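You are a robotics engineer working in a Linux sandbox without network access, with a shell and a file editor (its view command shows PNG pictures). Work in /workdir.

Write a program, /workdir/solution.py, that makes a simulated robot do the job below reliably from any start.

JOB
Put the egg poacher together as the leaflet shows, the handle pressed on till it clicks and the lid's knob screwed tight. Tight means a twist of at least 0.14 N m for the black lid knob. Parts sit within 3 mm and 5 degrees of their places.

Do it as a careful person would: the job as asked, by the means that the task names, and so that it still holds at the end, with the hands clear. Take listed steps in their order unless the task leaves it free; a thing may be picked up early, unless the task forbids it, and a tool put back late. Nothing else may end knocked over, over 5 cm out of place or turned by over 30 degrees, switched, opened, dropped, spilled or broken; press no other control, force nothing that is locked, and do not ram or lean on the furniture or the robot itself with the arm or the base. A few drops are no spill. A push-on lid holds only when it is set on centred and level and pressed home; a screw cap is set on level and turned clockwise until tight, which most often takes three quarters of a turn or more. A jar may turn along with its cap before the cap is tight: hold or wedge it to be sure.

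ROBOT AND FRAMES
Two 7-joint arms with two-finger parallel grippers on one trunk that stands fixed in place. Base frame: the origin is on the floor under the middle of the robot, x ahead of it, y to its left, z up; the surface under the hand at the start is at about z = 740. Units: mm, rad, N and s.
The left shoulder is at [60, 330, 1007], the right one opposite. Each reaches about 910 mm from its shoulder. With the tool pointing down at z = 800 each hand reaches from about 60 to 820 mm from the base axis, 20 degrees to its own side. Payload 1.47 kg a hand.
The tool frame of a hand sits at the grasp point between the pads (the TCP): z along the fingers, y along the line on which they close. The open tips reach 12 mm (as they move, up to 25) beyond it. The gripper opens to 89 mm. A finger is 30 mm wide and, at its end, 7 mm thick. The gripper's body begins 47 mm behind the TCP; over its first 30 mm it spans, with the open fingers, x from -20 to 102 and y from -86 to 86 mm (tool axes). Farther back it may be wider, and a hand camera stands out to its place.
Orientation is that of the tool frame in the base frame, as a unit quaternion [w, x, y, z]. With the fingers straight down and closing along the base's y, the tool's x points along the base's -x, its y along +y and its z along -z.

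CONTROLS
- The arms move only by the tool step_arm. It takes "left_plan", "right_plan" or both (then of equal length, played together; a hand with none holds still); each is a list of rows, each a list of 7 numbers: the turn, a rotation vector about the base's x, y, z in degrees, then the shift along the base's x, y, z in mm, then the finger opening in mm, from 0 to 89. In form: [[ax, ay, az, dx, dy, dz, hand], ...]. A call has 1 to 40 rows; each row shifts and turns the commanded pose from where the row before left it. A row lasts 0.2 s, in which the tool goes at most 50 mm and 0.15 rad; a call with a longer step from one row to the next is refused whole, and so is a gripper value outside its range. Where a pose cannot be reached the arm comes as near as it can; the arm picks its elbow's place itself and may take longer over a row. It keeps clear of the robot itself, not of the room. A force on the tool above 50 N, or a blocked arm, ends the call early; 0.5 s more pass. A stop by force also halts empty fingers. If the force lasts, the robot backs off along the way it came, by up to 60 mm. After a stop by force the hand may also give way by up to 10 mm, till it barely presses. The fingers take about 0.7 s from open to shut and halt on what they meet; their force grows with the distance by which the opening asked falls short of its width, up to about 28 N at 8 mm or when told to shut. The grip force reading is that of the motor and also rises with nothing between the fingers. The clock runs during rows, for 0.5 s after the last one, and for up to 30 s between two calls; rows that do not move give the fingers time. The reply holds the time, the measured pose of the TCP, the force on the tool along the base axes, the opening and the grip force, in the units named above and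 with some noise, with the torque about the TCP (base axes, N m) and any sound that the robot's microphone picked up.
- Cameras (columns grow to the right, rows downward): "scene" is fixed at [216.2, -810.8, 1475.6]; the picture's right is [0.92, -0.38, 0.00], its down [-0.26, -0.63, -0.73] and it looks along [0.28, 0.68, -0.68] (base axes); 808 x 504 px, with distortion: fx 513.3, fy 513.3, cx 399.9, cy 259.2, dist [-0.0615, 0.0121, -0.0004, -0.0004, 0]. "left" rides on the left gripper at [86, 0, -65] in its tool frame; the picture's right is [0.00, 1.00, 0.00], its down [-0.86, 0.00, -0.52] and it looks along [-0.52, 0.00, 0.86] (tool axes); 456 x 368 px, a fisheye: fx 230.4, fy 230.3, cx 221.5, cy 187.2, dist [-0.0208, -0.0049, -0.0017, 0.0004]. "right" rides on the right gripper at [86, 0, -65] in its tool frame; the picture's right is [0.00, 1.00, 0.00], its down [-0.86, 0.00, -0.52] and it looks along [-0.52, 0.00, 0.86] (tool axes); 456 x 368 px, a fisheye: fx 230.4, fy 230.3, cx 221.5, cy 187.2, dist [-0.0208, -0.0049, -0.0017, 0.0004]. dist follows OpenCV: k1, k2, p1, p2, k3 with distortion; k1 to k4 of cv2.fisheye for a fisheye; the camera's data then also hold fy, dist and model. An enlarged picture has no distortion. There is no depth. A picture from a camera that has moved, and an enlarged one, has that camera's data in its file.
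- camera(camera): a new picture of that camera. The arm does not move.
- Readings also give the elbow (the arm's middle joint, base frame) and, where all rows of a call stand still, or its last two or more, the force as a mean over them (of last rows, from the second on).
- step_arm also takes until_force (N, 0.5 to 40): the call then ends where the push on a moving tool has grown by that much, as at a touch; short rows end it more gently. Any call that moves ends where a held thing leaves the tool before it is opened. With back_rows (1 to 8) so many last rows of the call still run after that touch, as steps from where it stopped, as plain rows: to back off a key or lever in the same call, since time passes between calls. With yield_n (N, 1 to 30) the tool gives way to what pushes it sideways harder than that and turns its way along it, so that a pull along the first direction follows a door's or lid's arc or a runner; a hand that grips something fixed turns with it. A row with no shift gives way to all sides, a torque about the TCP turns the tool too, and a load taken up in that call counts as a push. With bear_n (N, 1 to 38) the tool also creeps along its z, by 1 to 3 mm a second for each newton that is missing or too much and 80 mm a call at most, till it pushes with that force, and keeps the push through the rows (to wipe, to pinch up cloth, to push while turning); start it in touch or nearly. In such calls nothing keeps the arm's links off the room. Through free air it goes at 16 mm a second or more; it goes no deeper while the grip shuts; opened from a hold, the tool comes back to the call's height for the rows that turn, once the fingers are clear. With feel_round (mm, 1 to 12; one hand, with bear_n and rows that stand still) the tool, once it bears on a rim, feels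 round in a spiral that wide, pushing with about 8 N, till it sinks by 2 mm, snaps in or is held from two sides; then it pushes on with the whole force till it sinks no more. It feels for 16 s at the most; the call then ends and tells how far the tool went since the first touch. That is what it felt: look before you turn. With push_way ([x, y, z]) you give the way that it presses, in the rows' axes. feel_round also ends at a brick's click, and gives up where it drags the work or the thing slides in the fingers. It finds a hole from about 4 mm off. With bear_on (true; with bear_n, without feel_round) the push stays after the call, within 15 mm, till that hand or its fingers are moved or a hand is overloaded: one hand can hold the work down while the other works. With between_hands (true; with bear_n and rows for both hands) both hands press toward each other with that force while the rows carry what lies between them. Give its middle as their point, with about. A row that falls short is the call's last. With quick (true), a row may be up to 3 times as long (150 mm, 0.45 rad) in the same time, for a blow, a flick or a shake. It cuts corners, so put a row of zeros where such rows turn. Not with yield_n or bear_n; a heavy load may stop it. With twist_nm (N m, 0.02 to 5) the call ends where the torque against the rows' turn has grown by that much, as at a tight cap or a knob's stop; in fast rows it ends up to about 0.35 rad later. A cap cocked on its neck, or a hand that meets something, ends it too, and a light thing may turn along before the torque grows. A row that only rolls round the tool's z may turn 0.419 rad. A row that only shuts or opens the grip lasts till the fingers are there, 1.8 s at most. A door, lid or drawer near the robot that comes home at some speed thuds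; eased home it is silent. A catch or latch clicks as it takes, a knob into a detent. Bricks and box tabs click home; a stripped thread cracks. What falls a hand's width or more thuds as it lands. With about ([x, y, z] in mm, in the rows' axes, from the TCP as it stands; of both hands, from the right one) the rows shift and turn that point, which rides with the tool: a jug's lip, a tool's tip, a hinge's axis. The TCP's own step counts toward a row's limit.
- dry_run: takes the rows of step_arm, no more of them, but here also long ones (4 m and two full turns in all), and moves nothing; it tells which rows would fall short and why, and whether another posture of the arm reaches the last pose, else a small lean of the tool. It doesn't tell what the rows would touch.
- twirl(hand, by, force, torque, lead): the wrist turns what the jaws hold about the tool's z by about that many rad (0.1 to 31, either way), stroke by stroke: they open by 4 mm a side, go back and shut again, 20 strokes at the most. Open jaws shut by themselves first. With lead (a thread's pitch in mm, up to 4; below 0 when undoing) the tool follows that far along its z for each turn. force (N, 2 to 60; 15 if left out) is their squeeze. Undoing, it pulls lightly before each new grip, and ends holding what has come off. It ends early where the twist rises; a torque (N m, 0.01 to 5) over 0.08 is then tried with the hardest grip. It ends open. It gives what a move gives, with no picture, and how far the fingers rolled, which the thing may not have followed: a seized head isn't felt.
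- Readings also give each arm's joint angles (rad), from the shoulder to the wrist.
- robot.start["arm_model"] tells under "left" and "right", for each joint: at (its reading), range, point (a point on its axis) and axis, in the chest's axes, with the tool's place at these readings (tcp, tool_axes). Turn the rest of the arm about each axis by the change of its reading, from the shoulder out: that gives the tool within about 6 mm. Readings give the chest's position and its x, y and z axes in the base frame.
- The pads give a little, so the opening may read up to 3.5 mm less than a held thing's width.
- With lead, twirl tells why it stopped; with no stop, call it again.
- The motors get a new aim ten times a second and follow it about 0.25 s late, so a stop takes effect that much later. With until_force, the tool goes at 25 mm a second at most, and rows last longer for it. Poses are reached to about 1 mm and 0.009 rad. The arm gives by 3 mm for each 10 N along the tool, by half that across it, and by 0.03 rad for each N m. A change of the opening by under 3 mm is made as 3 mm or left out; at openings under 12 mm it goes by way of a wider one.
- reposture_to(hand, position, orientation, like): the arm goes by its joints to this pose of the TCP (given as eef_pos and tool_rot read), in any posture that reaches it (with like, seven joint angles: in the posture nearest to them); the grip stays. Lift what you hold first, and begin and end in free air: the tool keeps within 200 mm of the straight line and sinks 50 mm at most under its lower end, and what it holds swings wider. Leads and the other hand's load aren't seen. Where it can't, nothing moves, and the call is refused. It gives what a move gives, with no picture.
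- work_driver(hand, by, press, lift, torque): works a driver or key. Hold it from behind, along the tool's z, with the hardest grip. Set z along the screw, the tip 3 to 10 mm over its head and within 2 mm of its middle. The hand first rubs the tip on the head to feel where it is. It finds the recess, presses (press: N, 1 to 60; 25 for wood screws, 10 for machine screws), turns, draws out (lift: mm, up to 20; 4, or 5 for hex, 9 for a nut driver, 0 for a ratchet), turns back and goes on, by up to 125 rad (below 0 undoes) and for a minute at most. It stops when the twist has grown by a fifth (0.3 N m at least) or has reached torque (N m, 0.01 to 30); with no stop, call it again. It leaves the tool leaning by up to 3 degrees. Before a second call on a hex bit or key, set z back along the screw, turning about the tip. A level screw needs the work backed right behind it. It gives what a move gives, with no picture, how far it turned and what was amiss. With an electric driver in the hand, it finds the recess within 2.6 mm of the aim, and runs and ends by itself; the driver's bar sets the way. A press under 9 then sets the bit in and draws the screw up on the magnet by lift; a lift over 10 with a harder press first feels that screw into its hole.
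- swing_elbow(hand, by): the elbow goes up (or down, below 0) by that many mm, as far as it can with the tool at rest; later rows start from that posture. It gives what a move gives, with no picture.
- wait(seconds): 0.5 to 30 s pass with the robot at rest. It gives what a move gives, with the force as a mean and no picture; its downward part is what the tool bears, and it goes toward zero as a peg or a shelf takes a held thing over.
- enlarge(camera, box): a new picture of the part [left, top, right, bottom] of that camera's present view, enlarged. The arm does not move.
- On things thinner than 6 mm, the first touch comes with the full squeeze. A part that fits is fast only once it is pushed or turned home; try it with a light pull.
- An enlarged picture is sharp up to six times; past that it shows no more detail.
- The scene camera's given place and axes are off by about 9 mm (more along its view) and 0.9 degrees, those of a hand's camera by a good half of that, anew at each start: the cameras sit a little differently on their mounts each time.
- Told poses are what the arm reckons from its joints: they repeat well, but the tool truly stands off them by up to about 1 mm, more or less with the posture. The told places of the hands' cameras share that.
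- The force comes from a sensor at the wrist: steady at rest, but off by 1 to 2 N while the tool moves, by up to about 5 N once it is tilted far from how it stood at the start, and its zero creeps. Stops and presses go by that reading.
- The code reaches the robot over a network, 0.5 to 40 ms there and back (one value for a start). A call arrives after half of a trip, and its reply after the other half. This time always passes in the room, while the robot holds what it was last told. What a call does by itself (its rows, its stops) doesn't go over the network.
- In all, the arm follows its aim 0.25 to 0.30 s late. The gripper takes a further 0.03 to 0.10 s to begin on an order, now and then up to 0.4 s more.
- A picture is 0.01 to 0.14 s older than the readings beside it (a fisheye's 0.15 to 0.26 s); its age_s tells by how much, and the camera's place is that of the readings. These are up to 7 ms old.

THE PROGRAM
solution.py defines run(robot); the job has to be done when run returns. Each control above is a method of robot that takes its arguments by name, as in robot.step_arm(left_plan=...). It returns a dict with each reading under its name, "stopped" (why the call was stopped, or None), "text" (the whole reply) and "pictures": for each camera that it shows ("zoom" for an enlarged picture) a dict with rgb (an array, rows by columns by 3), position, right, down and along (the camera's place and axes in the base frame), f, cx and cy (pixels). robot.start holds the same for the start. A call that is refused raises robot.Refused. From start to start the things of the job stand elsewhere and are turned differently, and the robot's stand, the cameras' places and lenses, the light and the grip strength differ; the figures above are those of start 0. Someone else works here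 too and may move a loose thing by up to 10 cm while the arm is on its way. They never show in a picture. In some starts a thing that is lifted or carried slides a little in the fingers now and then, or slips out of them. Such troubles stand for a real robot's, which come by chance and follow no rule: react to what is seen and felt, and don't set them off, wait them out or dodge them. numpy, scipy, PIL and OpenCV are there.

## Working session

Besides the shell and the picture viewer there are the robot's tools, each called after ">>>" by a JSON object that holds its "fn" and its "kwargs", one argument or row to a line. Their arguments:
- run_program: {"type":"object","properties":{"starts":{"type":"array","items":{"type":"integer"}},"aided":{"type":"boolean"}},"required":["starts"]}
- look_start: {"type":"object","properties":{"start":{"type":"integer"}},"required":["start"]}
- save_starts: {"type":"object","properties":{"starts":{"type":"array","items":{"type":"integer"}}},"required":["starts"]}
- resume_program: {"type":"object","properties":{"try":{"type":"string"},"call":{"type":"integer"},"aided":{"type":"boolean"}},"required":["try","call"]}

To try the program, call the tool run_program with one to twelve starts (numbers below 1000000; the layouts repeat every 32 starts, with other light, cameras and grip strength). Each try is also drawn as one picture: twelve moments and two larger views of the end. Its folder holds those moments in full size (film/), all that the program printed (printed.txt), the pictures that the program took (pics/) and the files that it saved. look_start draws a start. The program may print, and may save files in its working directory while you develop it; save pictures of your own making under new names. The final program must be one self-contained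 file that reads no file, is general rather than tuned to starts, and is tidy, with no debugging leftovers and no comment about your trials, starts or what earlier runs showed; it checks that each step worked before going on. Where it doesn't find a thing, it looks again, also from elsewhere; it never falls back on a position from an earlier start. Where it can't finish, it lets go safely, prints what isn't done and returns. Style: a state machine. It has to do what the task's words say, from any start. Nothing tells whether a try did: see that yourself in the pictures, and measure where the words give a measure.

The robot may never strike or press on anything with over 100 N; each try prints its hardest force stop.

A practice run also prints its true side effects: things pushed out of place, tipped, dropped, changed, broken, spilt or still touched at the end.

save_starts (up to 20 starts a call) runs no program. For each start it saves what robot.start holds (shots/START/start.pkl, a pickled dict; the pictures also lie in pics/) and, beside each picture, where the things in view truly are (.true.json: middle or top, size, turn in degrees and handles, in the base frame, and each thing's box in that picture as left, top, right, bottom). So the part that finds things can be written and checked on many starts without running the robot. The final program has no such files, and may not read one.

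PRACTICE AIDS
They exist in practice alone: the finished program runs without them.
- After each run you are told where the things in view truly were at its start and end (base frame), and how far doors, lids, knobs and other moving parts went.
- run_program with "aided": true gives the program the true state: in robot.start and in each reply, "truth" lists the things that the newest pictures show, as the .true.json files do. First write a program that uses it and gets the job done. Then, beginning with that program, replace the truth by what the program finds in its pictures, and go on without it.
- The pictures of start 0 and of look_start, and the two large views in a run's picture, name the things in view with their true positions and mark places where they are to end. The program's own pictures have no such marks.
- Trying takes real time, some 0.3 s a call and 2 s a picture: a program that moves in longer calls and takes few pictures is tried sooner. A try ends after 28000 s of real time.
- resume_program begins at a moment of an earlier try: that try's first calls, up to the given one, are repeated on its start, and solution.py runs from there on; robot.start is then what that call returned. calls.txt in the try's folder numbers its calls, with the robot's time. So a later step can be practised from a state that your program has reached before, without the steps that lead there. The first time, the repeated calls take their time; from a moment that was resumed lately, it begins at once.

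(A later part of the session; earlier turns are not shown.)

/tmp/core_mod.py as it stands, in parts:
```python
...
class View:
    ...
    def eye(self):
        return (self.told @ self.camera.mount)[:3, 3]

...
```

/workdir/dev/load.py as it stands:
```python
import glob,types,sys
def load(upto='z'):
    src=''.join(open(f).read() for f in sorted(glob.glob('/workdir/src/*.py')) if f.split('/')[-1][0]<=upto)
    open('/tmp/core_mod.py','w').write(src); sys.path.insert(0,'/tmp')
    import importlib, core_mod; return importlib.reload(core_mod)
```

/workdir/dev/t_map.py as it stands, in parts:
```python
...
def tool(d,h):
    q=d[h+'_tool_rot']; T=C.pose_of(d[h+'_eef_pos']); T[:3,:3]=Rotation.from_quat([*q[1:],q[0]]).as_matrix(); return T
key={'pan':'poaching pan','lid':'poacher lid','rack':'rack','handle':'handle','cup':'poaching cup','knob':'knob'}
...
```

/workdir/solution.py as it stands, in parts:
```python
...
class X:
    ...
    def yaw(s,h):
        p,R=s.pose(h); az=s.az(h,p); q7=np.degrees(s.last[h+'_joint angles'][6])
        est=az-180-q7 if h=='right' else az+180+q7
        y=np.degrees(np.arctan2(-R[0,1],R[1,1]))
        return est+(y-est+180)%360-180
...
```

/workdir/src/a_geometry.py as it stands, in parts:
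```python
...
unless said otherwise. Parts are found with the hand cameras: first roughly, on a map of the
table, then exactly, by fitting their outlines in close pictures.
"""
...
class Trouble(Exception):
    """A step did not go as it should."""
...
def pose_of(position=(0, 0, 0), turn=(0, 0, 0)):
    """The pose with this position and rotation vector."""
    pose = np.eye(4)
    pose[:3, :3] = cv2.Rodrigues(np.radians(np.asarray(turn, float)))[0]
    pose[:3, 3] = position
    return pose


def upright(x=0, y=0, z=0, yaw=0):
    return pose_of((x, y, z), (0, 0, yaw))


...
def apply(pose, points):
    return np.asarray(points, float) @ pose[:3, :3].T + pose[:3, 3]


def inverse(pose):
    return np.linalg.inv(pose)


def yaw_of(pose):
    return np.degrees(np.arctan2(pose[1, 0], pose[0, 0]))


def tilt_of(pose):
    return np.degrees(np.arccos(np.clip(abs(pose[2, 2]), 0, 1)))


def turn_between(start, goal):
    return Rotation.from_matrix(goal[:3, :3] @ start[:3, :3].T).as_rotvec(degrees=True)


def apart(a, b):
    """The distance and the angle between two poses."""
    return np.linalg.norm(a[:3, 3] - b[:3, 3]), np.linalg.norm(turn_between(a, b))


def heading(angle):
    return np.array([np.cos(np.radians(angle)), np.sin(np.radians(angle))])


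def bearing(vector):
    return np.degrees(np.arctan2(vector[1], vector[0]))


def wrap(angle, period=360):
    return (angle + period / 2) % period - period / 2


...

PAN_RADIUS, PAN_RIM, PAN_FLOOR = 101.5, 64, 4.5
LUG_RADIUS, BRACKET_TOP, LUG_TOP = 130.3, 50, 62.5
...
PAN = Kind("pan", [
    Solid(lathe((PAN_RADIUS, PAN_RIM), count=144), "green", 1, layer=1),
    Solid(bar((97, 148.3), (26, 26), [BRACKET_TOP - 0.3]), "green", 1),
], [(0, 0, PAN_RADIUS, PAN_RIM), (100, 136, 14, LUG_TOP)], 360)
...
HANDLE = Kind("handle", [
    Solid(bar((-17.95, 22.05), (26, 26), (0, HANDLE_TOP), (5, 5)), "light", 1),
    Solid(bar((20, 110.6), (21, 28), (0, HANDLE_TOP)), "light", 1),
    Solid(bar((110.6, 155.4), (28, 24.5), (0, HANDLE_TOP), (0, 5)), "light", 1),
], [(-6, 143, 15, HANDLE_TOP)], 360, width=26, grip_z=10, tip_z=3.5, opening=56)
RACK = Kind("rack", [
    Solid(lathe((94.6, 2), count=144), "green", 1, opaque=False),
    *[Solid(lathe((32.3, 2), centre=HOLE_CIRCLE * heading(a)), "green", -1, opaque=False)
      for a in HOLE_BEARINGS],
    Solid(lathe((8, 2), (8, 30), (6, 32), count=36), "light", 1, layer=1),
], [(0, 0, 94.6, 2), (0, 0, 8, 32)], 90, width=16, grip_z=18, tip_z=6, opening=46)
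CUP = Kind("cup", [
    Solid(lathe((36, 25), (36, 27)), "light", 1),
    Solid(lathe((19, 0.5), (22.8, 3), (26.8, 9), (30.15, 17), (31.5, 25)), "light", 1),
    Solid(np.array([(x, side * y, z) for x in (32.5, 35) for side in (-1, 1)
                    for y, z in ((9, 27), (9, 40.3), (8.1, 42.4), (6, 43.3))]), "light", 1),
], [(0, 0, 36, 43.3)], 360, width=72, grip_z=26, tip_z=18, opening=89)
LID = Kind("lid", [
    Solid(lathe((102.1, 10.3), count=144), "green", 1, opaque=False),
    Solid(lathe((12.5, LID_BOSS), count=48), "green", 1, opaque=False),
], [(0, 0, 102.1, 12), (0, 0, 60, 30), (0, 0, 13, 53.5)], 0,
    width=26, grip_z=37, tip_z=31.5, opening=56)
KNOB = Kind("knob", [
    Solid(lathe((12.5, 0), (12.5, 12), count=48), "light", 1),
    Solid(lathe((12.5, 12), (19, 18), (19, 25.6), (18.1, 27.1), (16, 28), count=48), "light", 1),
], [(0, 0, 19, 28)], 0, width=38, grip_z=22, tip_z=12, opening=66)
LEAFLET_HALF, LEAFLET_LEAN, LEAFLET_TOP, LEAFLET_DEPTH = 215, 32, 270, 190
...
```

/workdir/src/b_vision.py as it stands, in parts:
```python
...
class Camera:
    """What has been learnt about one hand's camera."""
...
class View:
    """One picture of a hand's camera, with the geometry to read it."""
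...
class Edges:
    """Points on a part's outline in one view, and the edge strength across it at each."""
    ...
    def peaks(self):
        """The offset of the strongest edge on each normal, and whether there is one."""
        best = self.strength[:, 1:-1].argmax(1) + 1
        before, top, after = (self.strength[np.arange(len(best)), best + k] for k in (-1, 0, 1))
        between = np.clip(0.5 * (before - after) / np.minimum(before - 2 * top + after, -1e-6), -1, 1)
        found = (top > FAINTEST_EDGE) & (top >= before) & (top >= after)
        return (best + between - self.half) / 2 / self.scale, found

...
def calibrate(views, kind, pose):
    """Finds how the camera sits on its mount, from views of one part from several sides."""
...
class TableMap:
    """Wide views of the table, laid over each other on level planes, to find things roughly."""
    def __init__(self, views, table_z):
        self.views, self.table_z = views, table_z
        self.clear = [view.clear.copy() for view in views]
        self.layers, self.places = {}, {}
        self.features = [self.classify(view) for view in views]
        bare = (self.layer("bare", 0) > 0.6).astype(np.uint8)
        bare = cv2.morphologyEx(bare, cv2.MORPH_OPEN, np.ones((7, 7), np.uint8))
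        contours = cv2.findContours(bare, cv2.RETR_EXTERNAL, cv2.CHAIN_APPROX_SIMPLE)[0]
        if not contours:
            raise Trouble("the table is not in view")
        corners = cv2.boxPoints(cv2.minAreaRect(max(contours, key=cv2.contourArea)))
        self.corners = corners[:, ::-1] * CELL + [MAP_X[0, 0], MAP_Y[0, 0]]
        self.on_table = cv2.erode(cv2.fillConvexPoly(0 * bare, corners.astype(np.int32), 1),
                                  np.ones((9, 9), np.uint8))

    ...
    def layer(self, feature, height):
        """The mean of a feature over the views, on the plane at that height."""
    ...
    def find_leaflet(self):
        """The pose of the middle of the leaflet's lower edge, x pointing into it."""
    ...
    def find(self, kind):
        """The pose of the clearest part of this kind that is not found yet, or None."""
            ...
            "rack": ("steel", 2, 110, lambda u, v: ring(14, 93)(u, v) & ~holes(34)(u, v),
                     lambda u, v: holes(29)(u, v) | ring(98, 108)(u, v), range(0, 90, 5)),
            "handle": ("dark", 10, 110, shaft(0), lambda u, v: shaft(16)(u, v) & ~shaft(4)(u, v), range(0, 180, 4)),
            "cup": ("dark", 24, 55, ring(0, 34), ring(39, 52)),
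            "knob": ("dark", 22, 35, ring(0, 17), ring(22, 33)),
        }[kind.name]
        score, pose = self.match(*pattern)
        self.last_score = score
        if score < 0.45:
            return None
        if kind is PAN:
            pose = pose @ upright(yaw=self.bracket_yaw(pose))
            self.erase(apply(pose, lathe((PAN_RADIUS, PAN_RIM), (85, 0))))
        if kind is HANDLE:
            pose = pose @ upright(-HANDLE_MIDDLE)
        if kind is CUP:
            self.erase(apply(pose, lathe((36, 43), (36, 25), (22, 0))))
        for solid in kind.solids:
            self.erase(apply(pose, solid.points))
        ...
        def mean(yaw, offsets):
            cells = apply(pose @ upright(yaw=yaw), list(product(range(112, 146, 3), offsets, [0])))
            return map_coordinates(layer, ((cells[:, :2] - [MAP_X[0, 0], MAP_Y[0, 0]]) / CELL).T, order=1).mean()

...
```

View /tmp/m.png

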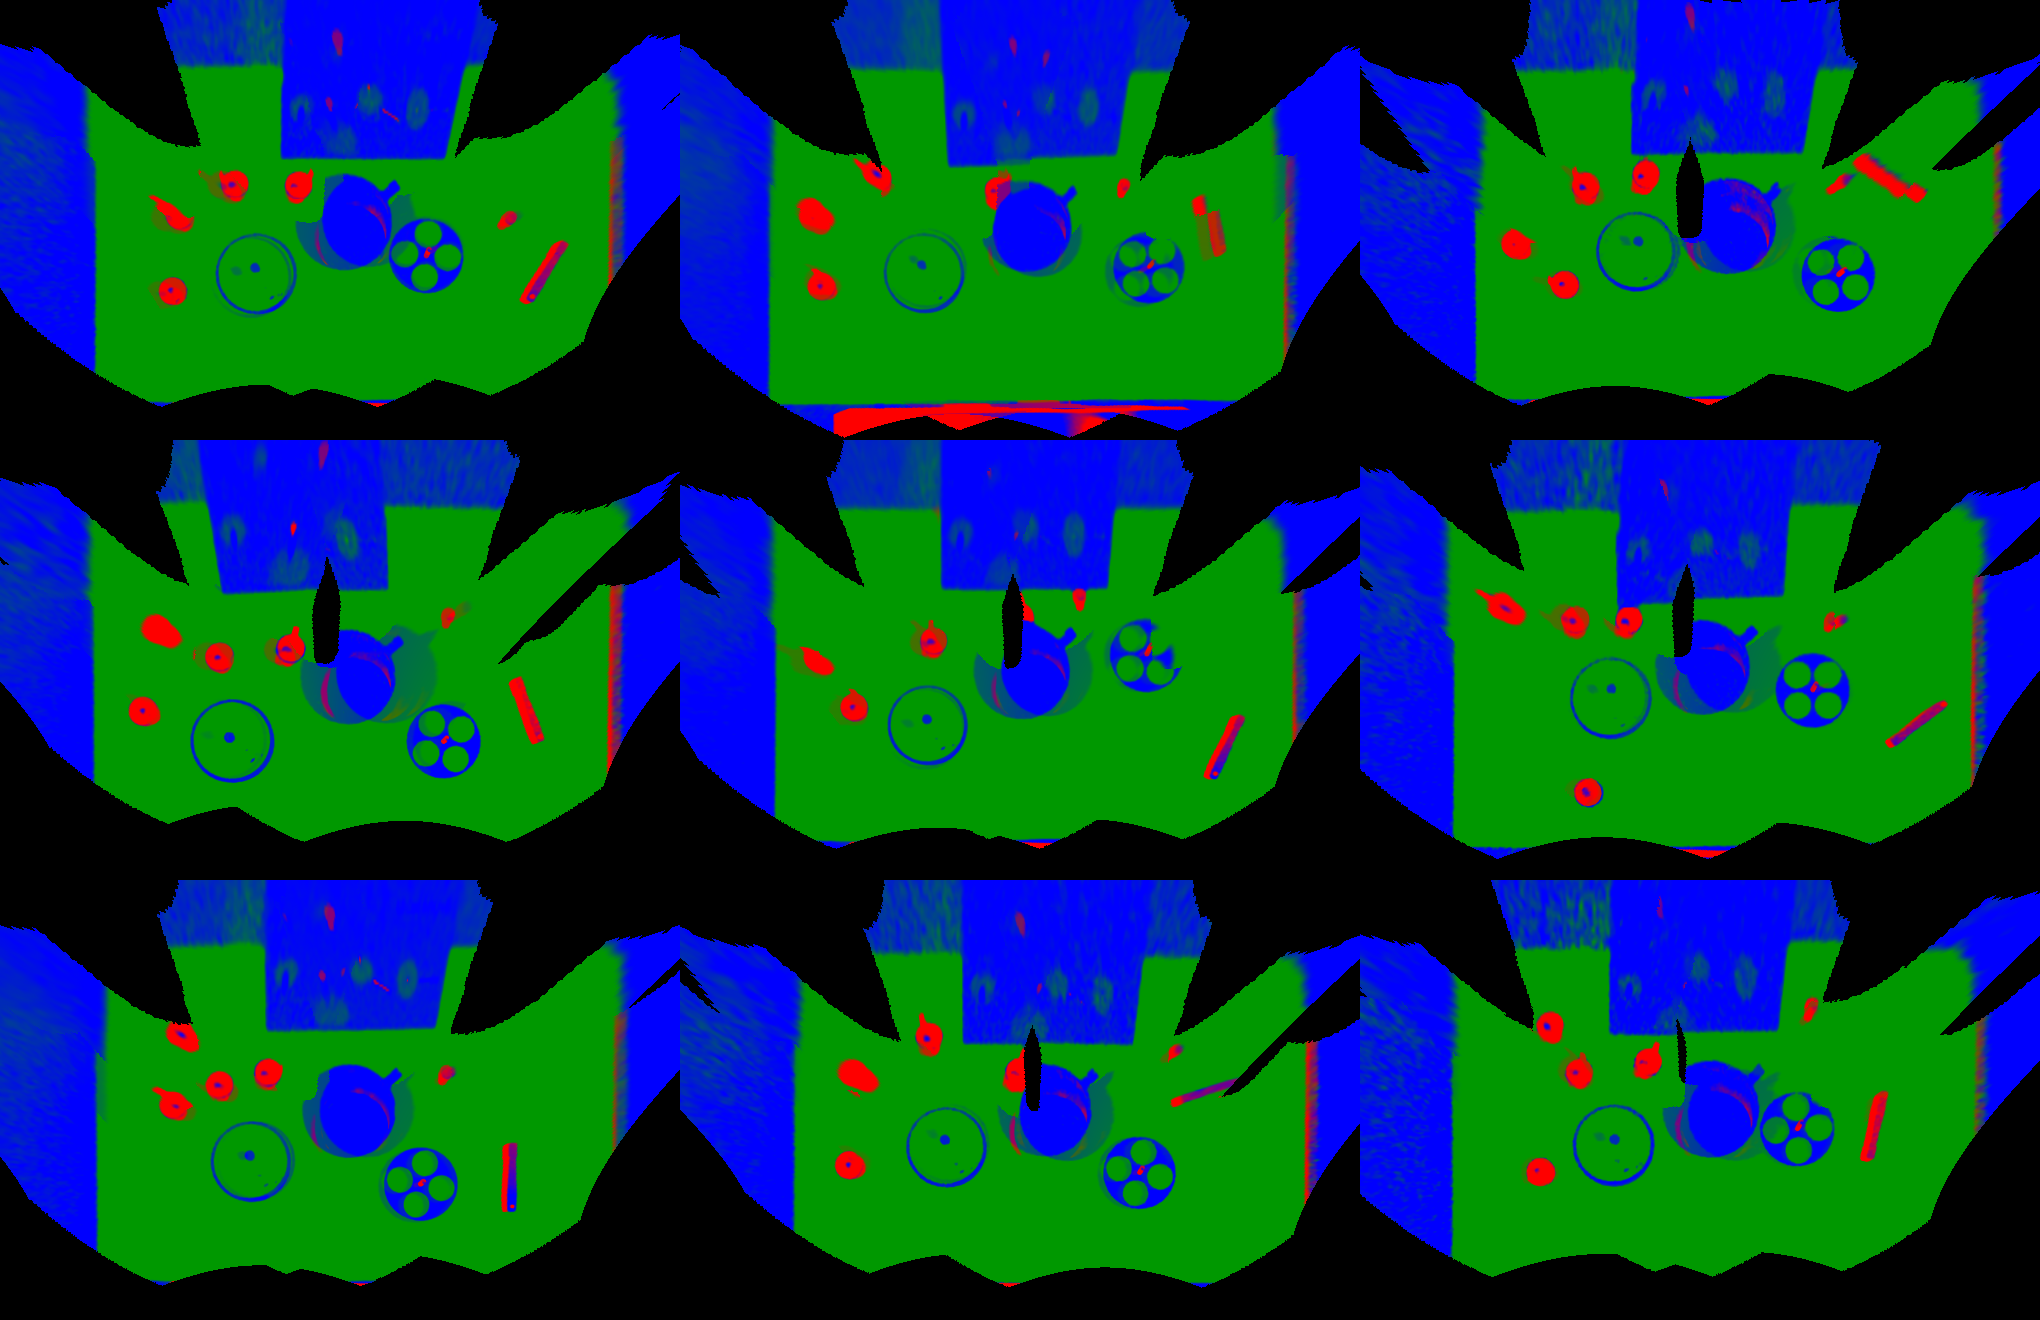

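```bash
cd /workdir; df -h /workdir | tail -1; cat runs/012_start0/calls.txt | sed -n '28,42p' | cut -c1-160; cat > src/c_hand.py <<'E'


# ---------------------------------------------------------------------------------- hands

FINGERS_DOWN = np.diag([1.0, -1.0, -1.0, 1.0])
EYE_IN_TOOL = np.array([86.0, 0.0, -65.0])
WRIST_BEHIND_TCP, WRIST_OFFSET = 247, 76
LONGEST_STRETCH, WIDEST_TWIST = 640, 162
ROW_TURN = 8.0


def tool_pose(position, facing, pitch=0):
    """Fingers down, the camera on the side of `facing`; pitch swings the fingers to that side."""
    return upright(*position, facing) @ FINGERS_DOWN @ pose_of(turn=(0, pitch, 0))


class Hand:
    """One arm with its gripper and camera."""

    def __init__(self, robot, name, readings):
        self.robot, self.name, self.readings = robot, name, readings
        self.side = 1 if name == "left" else -1
        self.shoulder = np.array([60, 330 * self.side, 1007])
        self.camera = Camera()
        self.table_z = TABLE_Z
        self.asked_opening = 89
        self.load = None        # the part in the fingers
        self.held = None        # its pose in the tool frame

    def read(self, key):
        return np.array(self.readings[f"{self.name}_{key}"], float)

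    @property
    def pose(self):
        w, x, y, z = self.read("tool_rot")
        pose = pose_of(self.read("eef_pos"))
        pose[:3, :3] = Rotation.from_quat([x, y, z, w]).as_matrix()
        return pose

    @property
    def opening(self):
        return float(self.read("opening"))

    # What the arm can reach.

    def wrist(self, tool):
        return tool[:3, 3] - WRIST_BEHIND_TCP * tool[:3, 2]

    def stretch(self, tool):
        """How far the arm has to stretch from the shoulder to the wrist."""
        way = self.wrist(tool) - self.shoulder
        along = way @ tool[:3, 2]
        return np.hypot(along, np.linalg.norm(way - along * tool[:3, 2]) - WRIST_OFFSET)

    def split(self, tool):
        """Position, lean and twist. The twist is zero midway between the last joint's stops."""
        axis = np.cross([0, 0, -1], tool[:3, 2])
        lean = axis / (np.linalg.norm(axis) + 1e-12) * tilt_of(tool)
        facing = yaw_of(pose_of(turn=-lean) @ tool)
        return np.array([*tool[:3, 3], *lean, wrap(facing - bearing(self.wrist(tool) - self.shoulder))])

    def join(self, values):
        leaning = pose_of(values[:3], values[3:6])
        azimuth = bearing(self.wrist(leaning @ FINGERS_DOWN) - self.shoulder)
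        return leaning @ upright(yaw=azimuth + values[6]) @ FINGERS_DOWN

    def twist(self, tool):
        return self.split(tool)[6]

    def strain(self, tool):
        """The cost of a pose: zero at ease, infinite out of reach."""
        stretch, twist = self.stretch(tool), abs(self.twist(tool))
        if not 230 < stretch < LONGEST_STRETCH or twist > WIDEST_TWIST:
            return np.inf
        return max(0, stretch - 605) / 10 + max(0, twist - 120) / 15

    # Moves.

    def path(self, goals, speed):
        """The poses, one for each row, on straight legs through the goals."""
        here, poses = self.split(self.pose), []
        last_joint = self.side * np.degrees(self.read("joint angles")[6])
        here[6] = last_joint + wrap(here[6] - last_joint)
        for goal in goals:
            there = self.split(goal)
            there[6] = min(there[6], there[6] - 360, there[6] + 360,
                           key=lambda twist: abs(twist - here[6]) + 100 * max(0, abs(twist) - 172))
            count = max(1, int(np.ceil(np.linalg.norm(there[:3] - here[:3]) / speed)))
            while True:
                leg = [self.join(values) for values in np.linspace(here, there, count + 1)]
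                widest = max(apart(a, b)[1] for a, b in zip(leg, leg[1:]))
                if widest <= ROW_TURN:
                    break
                count = max(count + 1, int(count * widest / ROW_TURN))
            poses += leg[1:]
            here = there
        return poses

    def play(self, rows, **options):
        """Runs rows of turn and shift. True if a touch or twist that was asked for ended them."""
        rows = [[*map(float, row), float(self.asked_opening)] for row in rows]
        for first in range(0, len(rows), 40):
            reply = self.robot.step_arm(**{f"{self.name}_plan": rows[first:first + 40]}, **options)
            self.readings.clear()
            self.readings.update(reply)
            stop = reply["stopped"]
            if stop and "asked" not in stop:
                raise Trouble(stop)
            if stop:
                return True
        return False

    def follow(self, poses, rest=0, **options):
        poses = [self.pose, *poses]
        rows = [[*turn_between(a, b), *(b[:3, 3] - a[:3, 3])] for a, b in zip(poses, poses[1:])]
        return self.play(rows + [[0] * 6] * rest, **options)

    def move(self, *goals, speed=35):
        """Moves through free air and comes to rest."""
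        for _ in range(2):
            self.follow(self.path(goals, speed), rest=2)
            distance, angle = apart(self.pose, goals[-1])
            if distance < 2.5 and angle < 1.5:
                return
            goals = goals[-1:]
        raise Trouble(f"the {self.name} hand did not get to its goal")

    def feel(self, goal, speed, force):
        """Moves toward the goal till it meets something. True if it did."""
        return self.follow(self.path([goal], speed), until_force=force)

    def grip(self, opening):
        self.asked_opening = opening
        self.play([[0] * 6] * (1 if abs(opening - self.opening) > 1 else 2))

    def force(self):
        """The force on the tool, as a mean over a moment at rest."""
        self.play([[0] * 6] * 3)
        return self.read("mean force")

    # Pictures.

    def view(self, picture):
        return View(picture, self.camera, self.pose, self.opening)

    def look(self, points=None, margin=0):
        """A new picture; an enlarged one if the points with their margin fill a part of the view."""
        if points is not None:
            wide = self.view(self.lens())
            pixels = wide.pixels(points)
            pixels = pixels[(abs(pixels - wide.centre) < wide.centre).all(1)]
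            pad = 6 + margin * wide.focal[0] / np.linalg.norm(points - wide.eye, axis=1).min()
            if len(pixels) and np.ptp(pixels, axis=0).max() + 2 * pad < 290:
                half = max(38, np.ptp(pixels, axis=0).max() / 2 + pad)
                middle = (pixels.min(0) + pixels.max(0)) / 2
                limit = np.array(wide.clear.shape[::-1]) - 1
                box = [*np.maximum(middle - half, 0), *np.minimum(middle + half, limit)]
                reply = self.robot.enlarge(camera=self.name, box=[int(edge) for edge in box])
                return self.view(reply["pictures"]["zoom"])
        return self.view(self.robot.camera(camera=self.name)["pictures"][self.name])

    def lens(self):
        """A picture like the first one, with the camera's place of now."""
        first = self.robot.start["pictures"][self.name]
        right, down, along = [0, 1, 0], [-0.856, 0, -0.517], [-0.517, 0, 0.856]
        turn = self.pose[:3, :3]
        return {**first, "position": apply(self.pose, EYE_IN_TOOL),
                "right": turn @ right, "down": turn @ down, "along": turn @ along}
E
cat > src/d_scene.py <<'E'


# ---------------------------------------------------------------------------------- scene

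@dataclass(eq=False)
class Part:
    kind: Kind
    pose: np.ndarray

    @property
    def points(self):
        return apply(self.pose, np.vstack([solid.points for solid in self.kind.solids]))

    @property
    def middle(self):
        return self.points.min(0) / 2 + self.points.max(0) / 2

    def blocks(self):
        return [(*apply(self.pose, [(start, 0, top), (end, 0, top)]), radius)
                for start, end, radius, top in self.kind.blocks]


def beside(points, block):
    """The level distance from each point to a block's side."""
    start, end, radius = block
    way, offsets = (end - start)[:2], points[:, :2] - start[:2]
    share = np.clip(offsets @ way / max(way @ way, 1e-9), 0, 1)
    return np.linalg.norm(offsets - share[:, None] * way, axis=1) - radius


class Scene:
    """Where things are believed to be."""

    def __init__(self):
        self.corners = None     # of the table
        self.leaflet = None
        self.pan = None
        self.loose = []
        self.seated = []        # parts on the pan, posed in the pan's frame

    def assembly(self):
        if self.pan is None:
            return []
        return [self.pan] + [Part(part.kind, self.pan.pose @ part.pose) for part in self.seated]

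    def parts(self, but=None):
        return [part for part in self.assembly() + self.loose if part is not but]

    def of(self, kind):
        return [part for part in self.loose if part.kind is kind]

    def count(self, kind):
        return sum(part.kind is kind for part in self.seated)

    def top(self, but=None):
        """The height of the highest part."""
        return max([block[0][2] for part in self.parts(but) for block in part.blocks()], default=TABLE_Z)

    def inside_table(self, points):
        middle = self.corners.mean(0)
        sides = self.corners[1:3] - self.corners[0:2]
        lengths = np.linalg.norm(sides, axis=1)
        return (lengths / 2 - abs((points[:, :2] - middle) @ sides.T / lengths)).min(1)

    def from_leaflet(self, points):
        if self.leaflet is None:
            return np.full(len(points), np.inf)
        x, y, z = apply(inverse(self.leaflet), points).T
        c, s = heading(LEAFLET_LEAN)
        return np.max([abs(y) - LEAFLET_HALF, z * s - x * c, -x, z - LEAFLET_TOP], axis=0)

    def clearance(self, points, parts=()):
        """How far the points stay from the parts, the leaflet and walls at the table's edges."""
        gaps = [self.inside_table(points) + 20, self.from_leaflet(points) - 6]
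        gaps += [np.maximum(beside(points, block), points[:, 2] - block[0][2])
                 for part in parts for block in part.blocks()]
        return np.min(gaps)
E
cat > src/e_job.py <<'E'


# ------------------------------------------------------------------------------------ job

WANTED = {PAN.name: 1, LID.name: 1, RACK.name: 1, HANDLE.name: 1, CUP.name: 4, KNOB.name: 1}


class Job:
    def __init__(self, robot):
        self.robot = robot
        readings = dict(robot.start)
        self.hands = [Hand(robot, name, readings) for name in ("left", "right")]
        self.scene = Scene()

    def park(self, hand):
        hand.move(hand.join([300, 340 * hand.side, 1010, 0, 0, 0, 0]))

    def survey_poses(self, hand):
        side = hand.side
        return [tool_pose((430, 190 * side, 1060), 180, -20),
                tool_pose((420, 370 * side, 1060), 180 + 30 * side, -15),
                tool_pose((630, 400 * side, 1010), 7 * side, 20),
                tool_pose((630, 130 * side, 1010), -20 * side, 20)]

    def calibration_poses(self, hand, part):
        for twist, spot, pitch in ((-135, (10, 25, 170), 0), (-45, (30, -40, 170), 0), (0, (30, 0, 170), 35),
                                   (0, (110, 0, 260), 0), (45, (40, 40, 180), 0), (135, (10, -25, 170), 0)):
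            facing = bearing(part.pose[:3, 3] - hand.shoulder) + twist * hand.side
            yield tool_pose(part.pose[:3, 3], facing, pitch) @ pose_of(-np.array(spot))


def run(robot):
    job = Job(robot)
    views = [hand.view(robot.start["pictures"][hand.name]) for hand in job.hands]
    for hand in job.hands:
        hand.move(job.survey_poses(hand)[0])
        views.append(hand.look())
    table = TableMap(views, TABLE_Z)
    table.find_leaflet()
    found = {kind.name: table.find(kind) for kind in (PAN, LID, RACK)}
    job.park(job.hands[1])
    for hand, kind in zip(job.hands, (LID, RACK)):
        part = Part(kind, found[kind.name])
        views = []
        for pose in job.calibration_poses(hand, part):
            hand.move(pose)
            views.append(hand.look(part.points, 18))
        hand.look()
        pose, quality = calibrate(views, kind, part.pose)
        print(hand.name, pose[:3, 3].round(2), round(quality, 2), hand.camera.mount[:3, 3].round(2), turn_between(np.eye(4), hand.camera.mount).round(2))
        for pose in job.survey_poses(hand):
            hand.move(pose)
            hand.look()
            print(hand.read("elbow"), hand.read("joint angles"), round(hand.twist(hand.pose)))
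        job.park(hand)
E
sed -i 's/^PAN_RADIUS, PAN_RIM, PAN_FLOOR = /TABLE_Z = 740.0\nPAN_RADIUS, PAN_RIM, PAN_FLOOR = /' src/a_geometry.py
cat > dev/suffix.py <<'E'


# ======================= development only: recorder =======================
import pickle as _pickle, traceback as _tb, time as _time
_run = run
class _Rec:
    def __init__(s, robot):
        s._r = robot; s.start = robot.start; s.Refused = robot.Refused; s.log = [('start', {}, s._strip(robot.start))]
    def _strip(s, reply):
        d = dict(reply)
        if d.get('pictures'):
            d['pictures'] = {k: {**v, 'rgb': cv2.imencode('.png', np.ascontiguousarray(v['rgb']))[1]} for k, v in d['pictures'].items()}
        return d
    def __getattr__(s, name):
        def call(**k):
            try: r = getattr(s._r, name)(**k)
            except s._r.Refused as e:
                s.log.append((name, k, {'refused': str(e)})); raise
            s.log.append((name, k, s._strip(r)))
            if r.get('stopped') and 'asked' not in r['stopped'] or r.get('heard'): print('   #', len(s.log) - 1, name, 'STOP' if r.get('stopped') else '', r.get('stopped') or '', r.get('heard') or '')
            return r
        return call
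def run(robot):
    global REC
    REC = _Rec(robot); t0 = _time.process_time()
    try: _run(REC)
    except Exception: _tb.print_exc()
    finally:
        print('calls', len(REC.log), 'cpu', round(_time.process_time() - t0)); _pickle.dump(REC.log, open('log.pkl', 'wb'))
E
cat > dev/build.sh <<'E'
#!/bin/bash
# build.sh [extra files...]: solution.py = src + dev recorder + extras;  build.sh final: src only
cd /workdir
if [ "$1" = final ]; then cat src/*.py > solution.py; else cat src/*.py dev/suffix.py "$@" > solution.py; fi
python3 -m py_compile solution.py && wc -l solution.py
E
chmod +x dev/build.sh; dev/build.sh
```

```text
/dev/vda        252G  1.6G   80G   2% /
28 56.8 s step_arm
29 56.8 s enlarge
30 58.0 s step_arm
31 60.4 s step_arm
32 61.3 s step_arm
33 62.7 s step_arm
34 65.5 s step_arm
35 65.5 s camera
36 65.5 s camera
37 65.5 s camera
38 71.5 s step_arm
39 73.0 s step_arm
40 74.7 s step_arm
41 76.9 s step_arm
42 79.2 s step_arm
932 solution.py
```

>>> {"fn": "run_program", "kwargs": {
  "starts": [0,12],
  "aided": true
}}

```text
start 0: the program ran to its end; ended at 92 s after 51 calls; force stops 0; side effects: none; picture: runs/016_start0/film.png
truly, at the start (base frame, mm): steel poaching pan middle [614.0, -53.0, 772.0], turned -51.0 degrees; cup rack middle [564.0, -221.0, 756.0], turned -50.0 degrees; black poaching cup middle [714.0, 110.0, 761.0], turned -56.0 degrees; black poaching cup middle [718.0, 261.0, 761.0], turned 68.0 degrees; black poaching cup middle [643.0, 393.0, 761.0], turned 9.0 degrees; black poaching cup middle [462.0, 410.0, 761.0], turned -142.0 degrees; glass poacher lid middle [510.0, 212.0, 766.0], turned -93.0 degrees; black lid knob middle [640.0, -413.0, 754.0], turned 78.0 degrees; clip-on pan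 handle middle [517.0, -510.0, 749.0], turned 148.0 degrees
truly, at the end (base frame, mm): steel poaching pan middle [614.0, -53.0, 772.0], turned -51.0 degrees; cup rack middle [564.0, -221.0, 756.0], turned -50.0 degrees; black poaching cup middle [714.0, 110.0, 761.0], turned -56.0 degrees; black poaching cup middle [718.0, 261.0, 761.0], turned 68.0 degrees; black poaching cup middle [643.0, 393.0, 761.0], turned 9.0 degrees; black poaching cup middle [462.0, 410.0, 761.0], turned -142.0 degrees; glass poacher lid middle [510.0, 212.0, 766.0], turned -93.0 degrees; black lid knob middle [640.0, -413.0, 754.0], turned 78.0 degrees; clip-on pan handle middle [517.0, -510.0, 749.0], turned 148.0 degrees
left [510.24 214.13 739.37] 0.87 [ 4.6  -5.65  1.01] [0.05 0.06 0.25]
[  -4.9  428.1 1280. ] [ 0.84  -0.571 -0.321  2.37  -0.403  1.042 -2.44 ] -153
[ -49.1  431.1 1264.9] [ 0.59  -0.675 -0.463  2.351 -0.483  1.244 -2.311] -151
[ 137.9  329.  1294. ] [ 0.288  0.093 -0.422  1.934  0.052  0.777 -0.037] 0
[ 155.8  288.  1286.1] [ 0.494  0.185 -0.168  1.812  0.045  0.803 -0.035] 0
right [ 563.07 -221.2   739.95] 0.82 [-2.09  1.28  7.01] [ 0.22 -0.39 -0.04]
[  21.  -463.  1271.1] [ 1.096 -0.632 -0.513  2.353 -0.559  1.115 -2.32 ] 154
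[ -37.  -474.  1248.8] [ 0.81  -0.763 -0.602  2.342 -0.618  1.319 -2.19 ] 151
[ 138.1 -322.9 1294.1] [ 0.52   0.103 -0.665  1.941  0.098  0.77  -0.073] 0
[ 151.9 -271.8 1283.8] [ 0.796  0.206 -0.499  1.806  0.147  0.813 -0.101] 0
calls 52 cpu 4

start 12: the program ran to its end; ended at 21 s after 7 calls; force stops 0; side effects: none; picture: runs/016_start12/film.png
truly, at the start (base frame, mm): steel poaching pan middle [600.0, 29.0, 772.0], turned 180.0 degrees; cup rack middle [453.0, -224.0, 756.0], turned 63.0 degrees; black poaching cup middle [801.0, 267.0, 761.0], turned 60.0 degrees; black poaching cup middle [877.0, 414.0, 761.0], turned 116.0 degrees; black poaching cup middle [720.0, 444.0, 761.0], turned 10.0 degrees; black poaching cup middle [551.0, 454.0, 761.0], turned 125.0 degrees; glass poacher lid middle [597.0, 258.0, 766.0], turned -93.0 degrees; black lid knob middle [750.0, -264.0, 754.0], turned -1.0 degrees; clip-on pan handle middle [676.0, -443.0, 749.0], turned 26.0 degrees
truly, at the end (base frame, mm): steel poaching pan middle [600.0, 29.0, 772.0], turned 180.0 degrees; cup rack middle [453.0, -224.0, 756.0], turned 63.0 degrees; black poaching cup middle [801.0, 267.0, 761.0], turned 60.0 degrees; black poaching cup middle [877.0, 414.0, 761.0], turned 116.0 degrees; black poaching cup middle [720.0, 444.0, 761.0], turned 10.0 degrees; black poaching cup middle [551.0, 454.0, 761.0], turned 125.0 degrees; glass poacher lid middle [597.0, 258.0, 766.0], turned -93.0 degrees; black lid knob middle [750.0, -264.0, 754.0], turned -1.0 degrees; clip-on pan handle middle [676.0, -443.0, 749.0], turned 26.0 degrees
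Traceback (most recent call last):
  File "solution.py", line 929, in run
    try: _run(REC)
         ~~~~^^^^^
  File "solution.py", line 893, in run
    for pose in job.calibration_poses(hand, part):
                ~~~~~~~~~~~~~~~~~~~~~^^^^^^^^^^^^
  File "solution.py", line 876, in calibration_poses
    facing = bearing(part.pose[:3, 3] - hand.shoulder) + twist * hand.side
                     ~~~~~~~~~^^^^^^^
TypeError: 'NoneType' object is not subscriptable
calls 8 cpu 1
```

```bash
cd /workdir; wc -l src/*; cat >> dev/load.py <<'E'
import pickle,cv2,numpy as np
def readlog(run):
    log=pickle.load(open(f'/workdir/runs/{run}/log.pkl','rb'))
    for _,_,r in log:
        for p in (r.get('pictures') or {}).values(): p['rgb']=cv2.imdecode(p['rgb'],1)
    return log
def views(C,log,cams=None):
    """list of (call, hand, View, truth)"""
    from scipy.spatial.transform import Rotation
    cams=cams or {h:C.Camera() for h in('left','right')}; out=[]; rd=None
    for i,(name,k,r) in enumerate(log):
        if 'left_eef_pos' in r: rd=r
        for key,p in (r.get('pictures') or {}).items():
            h=k.get('camera',key)
            if h=='scene': continue
            q=rd[h+'_tool_rot']; T=C.pose_of(rd[h+'_eef_pos']); T[:3,:3]=Rotation.from_quat([*q[1:],q[0]]).as_matrix()
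            v=C.View(p,cams[h],T,rd[h+'_opening']); v.rgb=p['rgb']; v.call=i; v.hand=h; v.truth=r.get('truth'); out.append(v)
    return out
def tile(ims,cols,path='/tmp/m.png',scale=1):
    ims=[cv2.resize(i,None,fx=scale,fy=scale,interpolation=cv2.INTER_AREA) if scale!=1 else i for i in ims]
    h=max(i.shape[0] for i in ims); w=max(i.shape[1] for i in ims); M=np.zeros((h*-(-len(ims)//cols),w*cols,3),np.uint8)
    for k,i in enumerate(ims): M[k//cols*h:k//cols*h+i.shape[0],k%cols*w:k%cols*w+i.shape[1]]=i
    cv2.imwrite(path,M)
def mapimg(M,z=10): return (np.dstack([M.layer('steel',z),M.layer('bare',z)*.6,M.layer('dark',z)])[::-1,::-1]*255).astype(np.uint8)
def draw(C,v,items=(),reach=.8,label=''):
    im=(255*(v.rgb[...,::-1]/255)**.75).astype(np.uint8).copy()
    cs=cv2.findContours(v.clear,cv2.RETR_LIST,cv2.CHAIN_APPROX_NONE)[0]; cv2.drawContours(im,cs,-1,(255,128,0),1)
    for solids,pose in items:
        e=C.Edges(v,solids,pose,reach); off,found=e.peaks(); ok=found&(abs(off)<.35+.8/e.scale)
        for p,o in zip(e.pixels,ok): cv2.circle(im,(int(round(p[0]*8)),int(round(p[1]*8))),8,(0,255,255) if o else (0,0,255),-1,cv2.LINE_AA,3)
    im=im[::-1,::-1].copy(); cv2.putText(im,f'{v.call} {v.hand} {label}',(3,14),0,.5,(255,255,0),1); return im
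E
cd dev; python3 - <<'E'
from load import *
C=load(); vs=views(C,readlog('016_start12'))
M=C.TableMap(vs,740); im=mapimg(M); print(M.find_leaflet())
for k in (C.PAN,C.LID,C.RACK): p=M.find(k); print(k.name,M.last_score,None if p is None else p[:2,3])
tile([draw(C,v) for v in vs]+[im],3)
E
```

```text
  189 src/a_geometry.py
  414 src/b_vision.py
  168 src/c_hand.py
   77 src/d_scene.py
   55 src/e_job.py
  903 total
[[  1.   0.   0. 175.]
 [  0.   1.   0. 205.]
 [  0.   0.   1. 740.]
 [  0.   0.   0.   1.]]
pan 0.85094446 [615.   22.5]
lid 0.43323556 None
rack 0.8733996 [ 442.5 -222.5]
```

View /tmp/m.png

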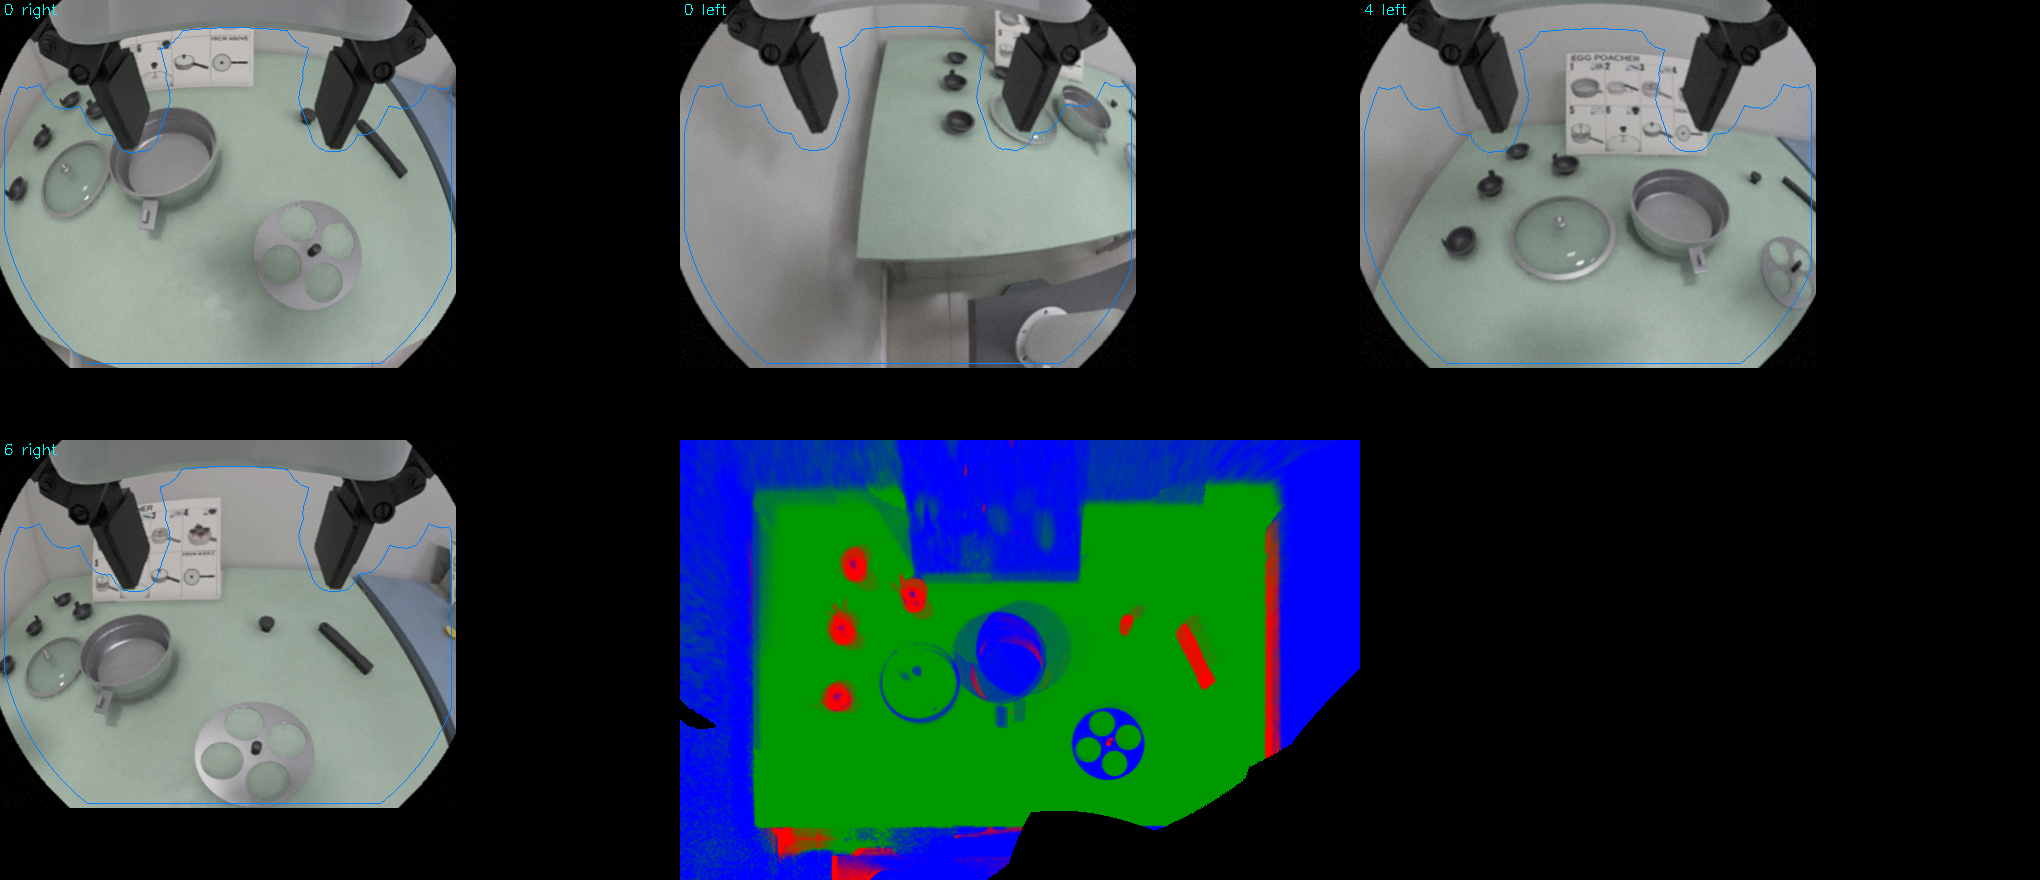

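```bash
cd /workdir; python3 - <<'E'
import re
p='src/b_vision.py'; s=open(p).read()
s=s.replace("np.ones((7, 7), np.uint8))","np.ones((25, 25), np.uint8))")
s=s.replace("if score < 0.45:\n            return None\n        if kind is PAN","if score < (0.27 if kind is LID else 0.45):\n            return None\n        if kind is PAN")
open(p,'w').write(s)
E
dev/build.sh
```

```text
932 solution.py
```

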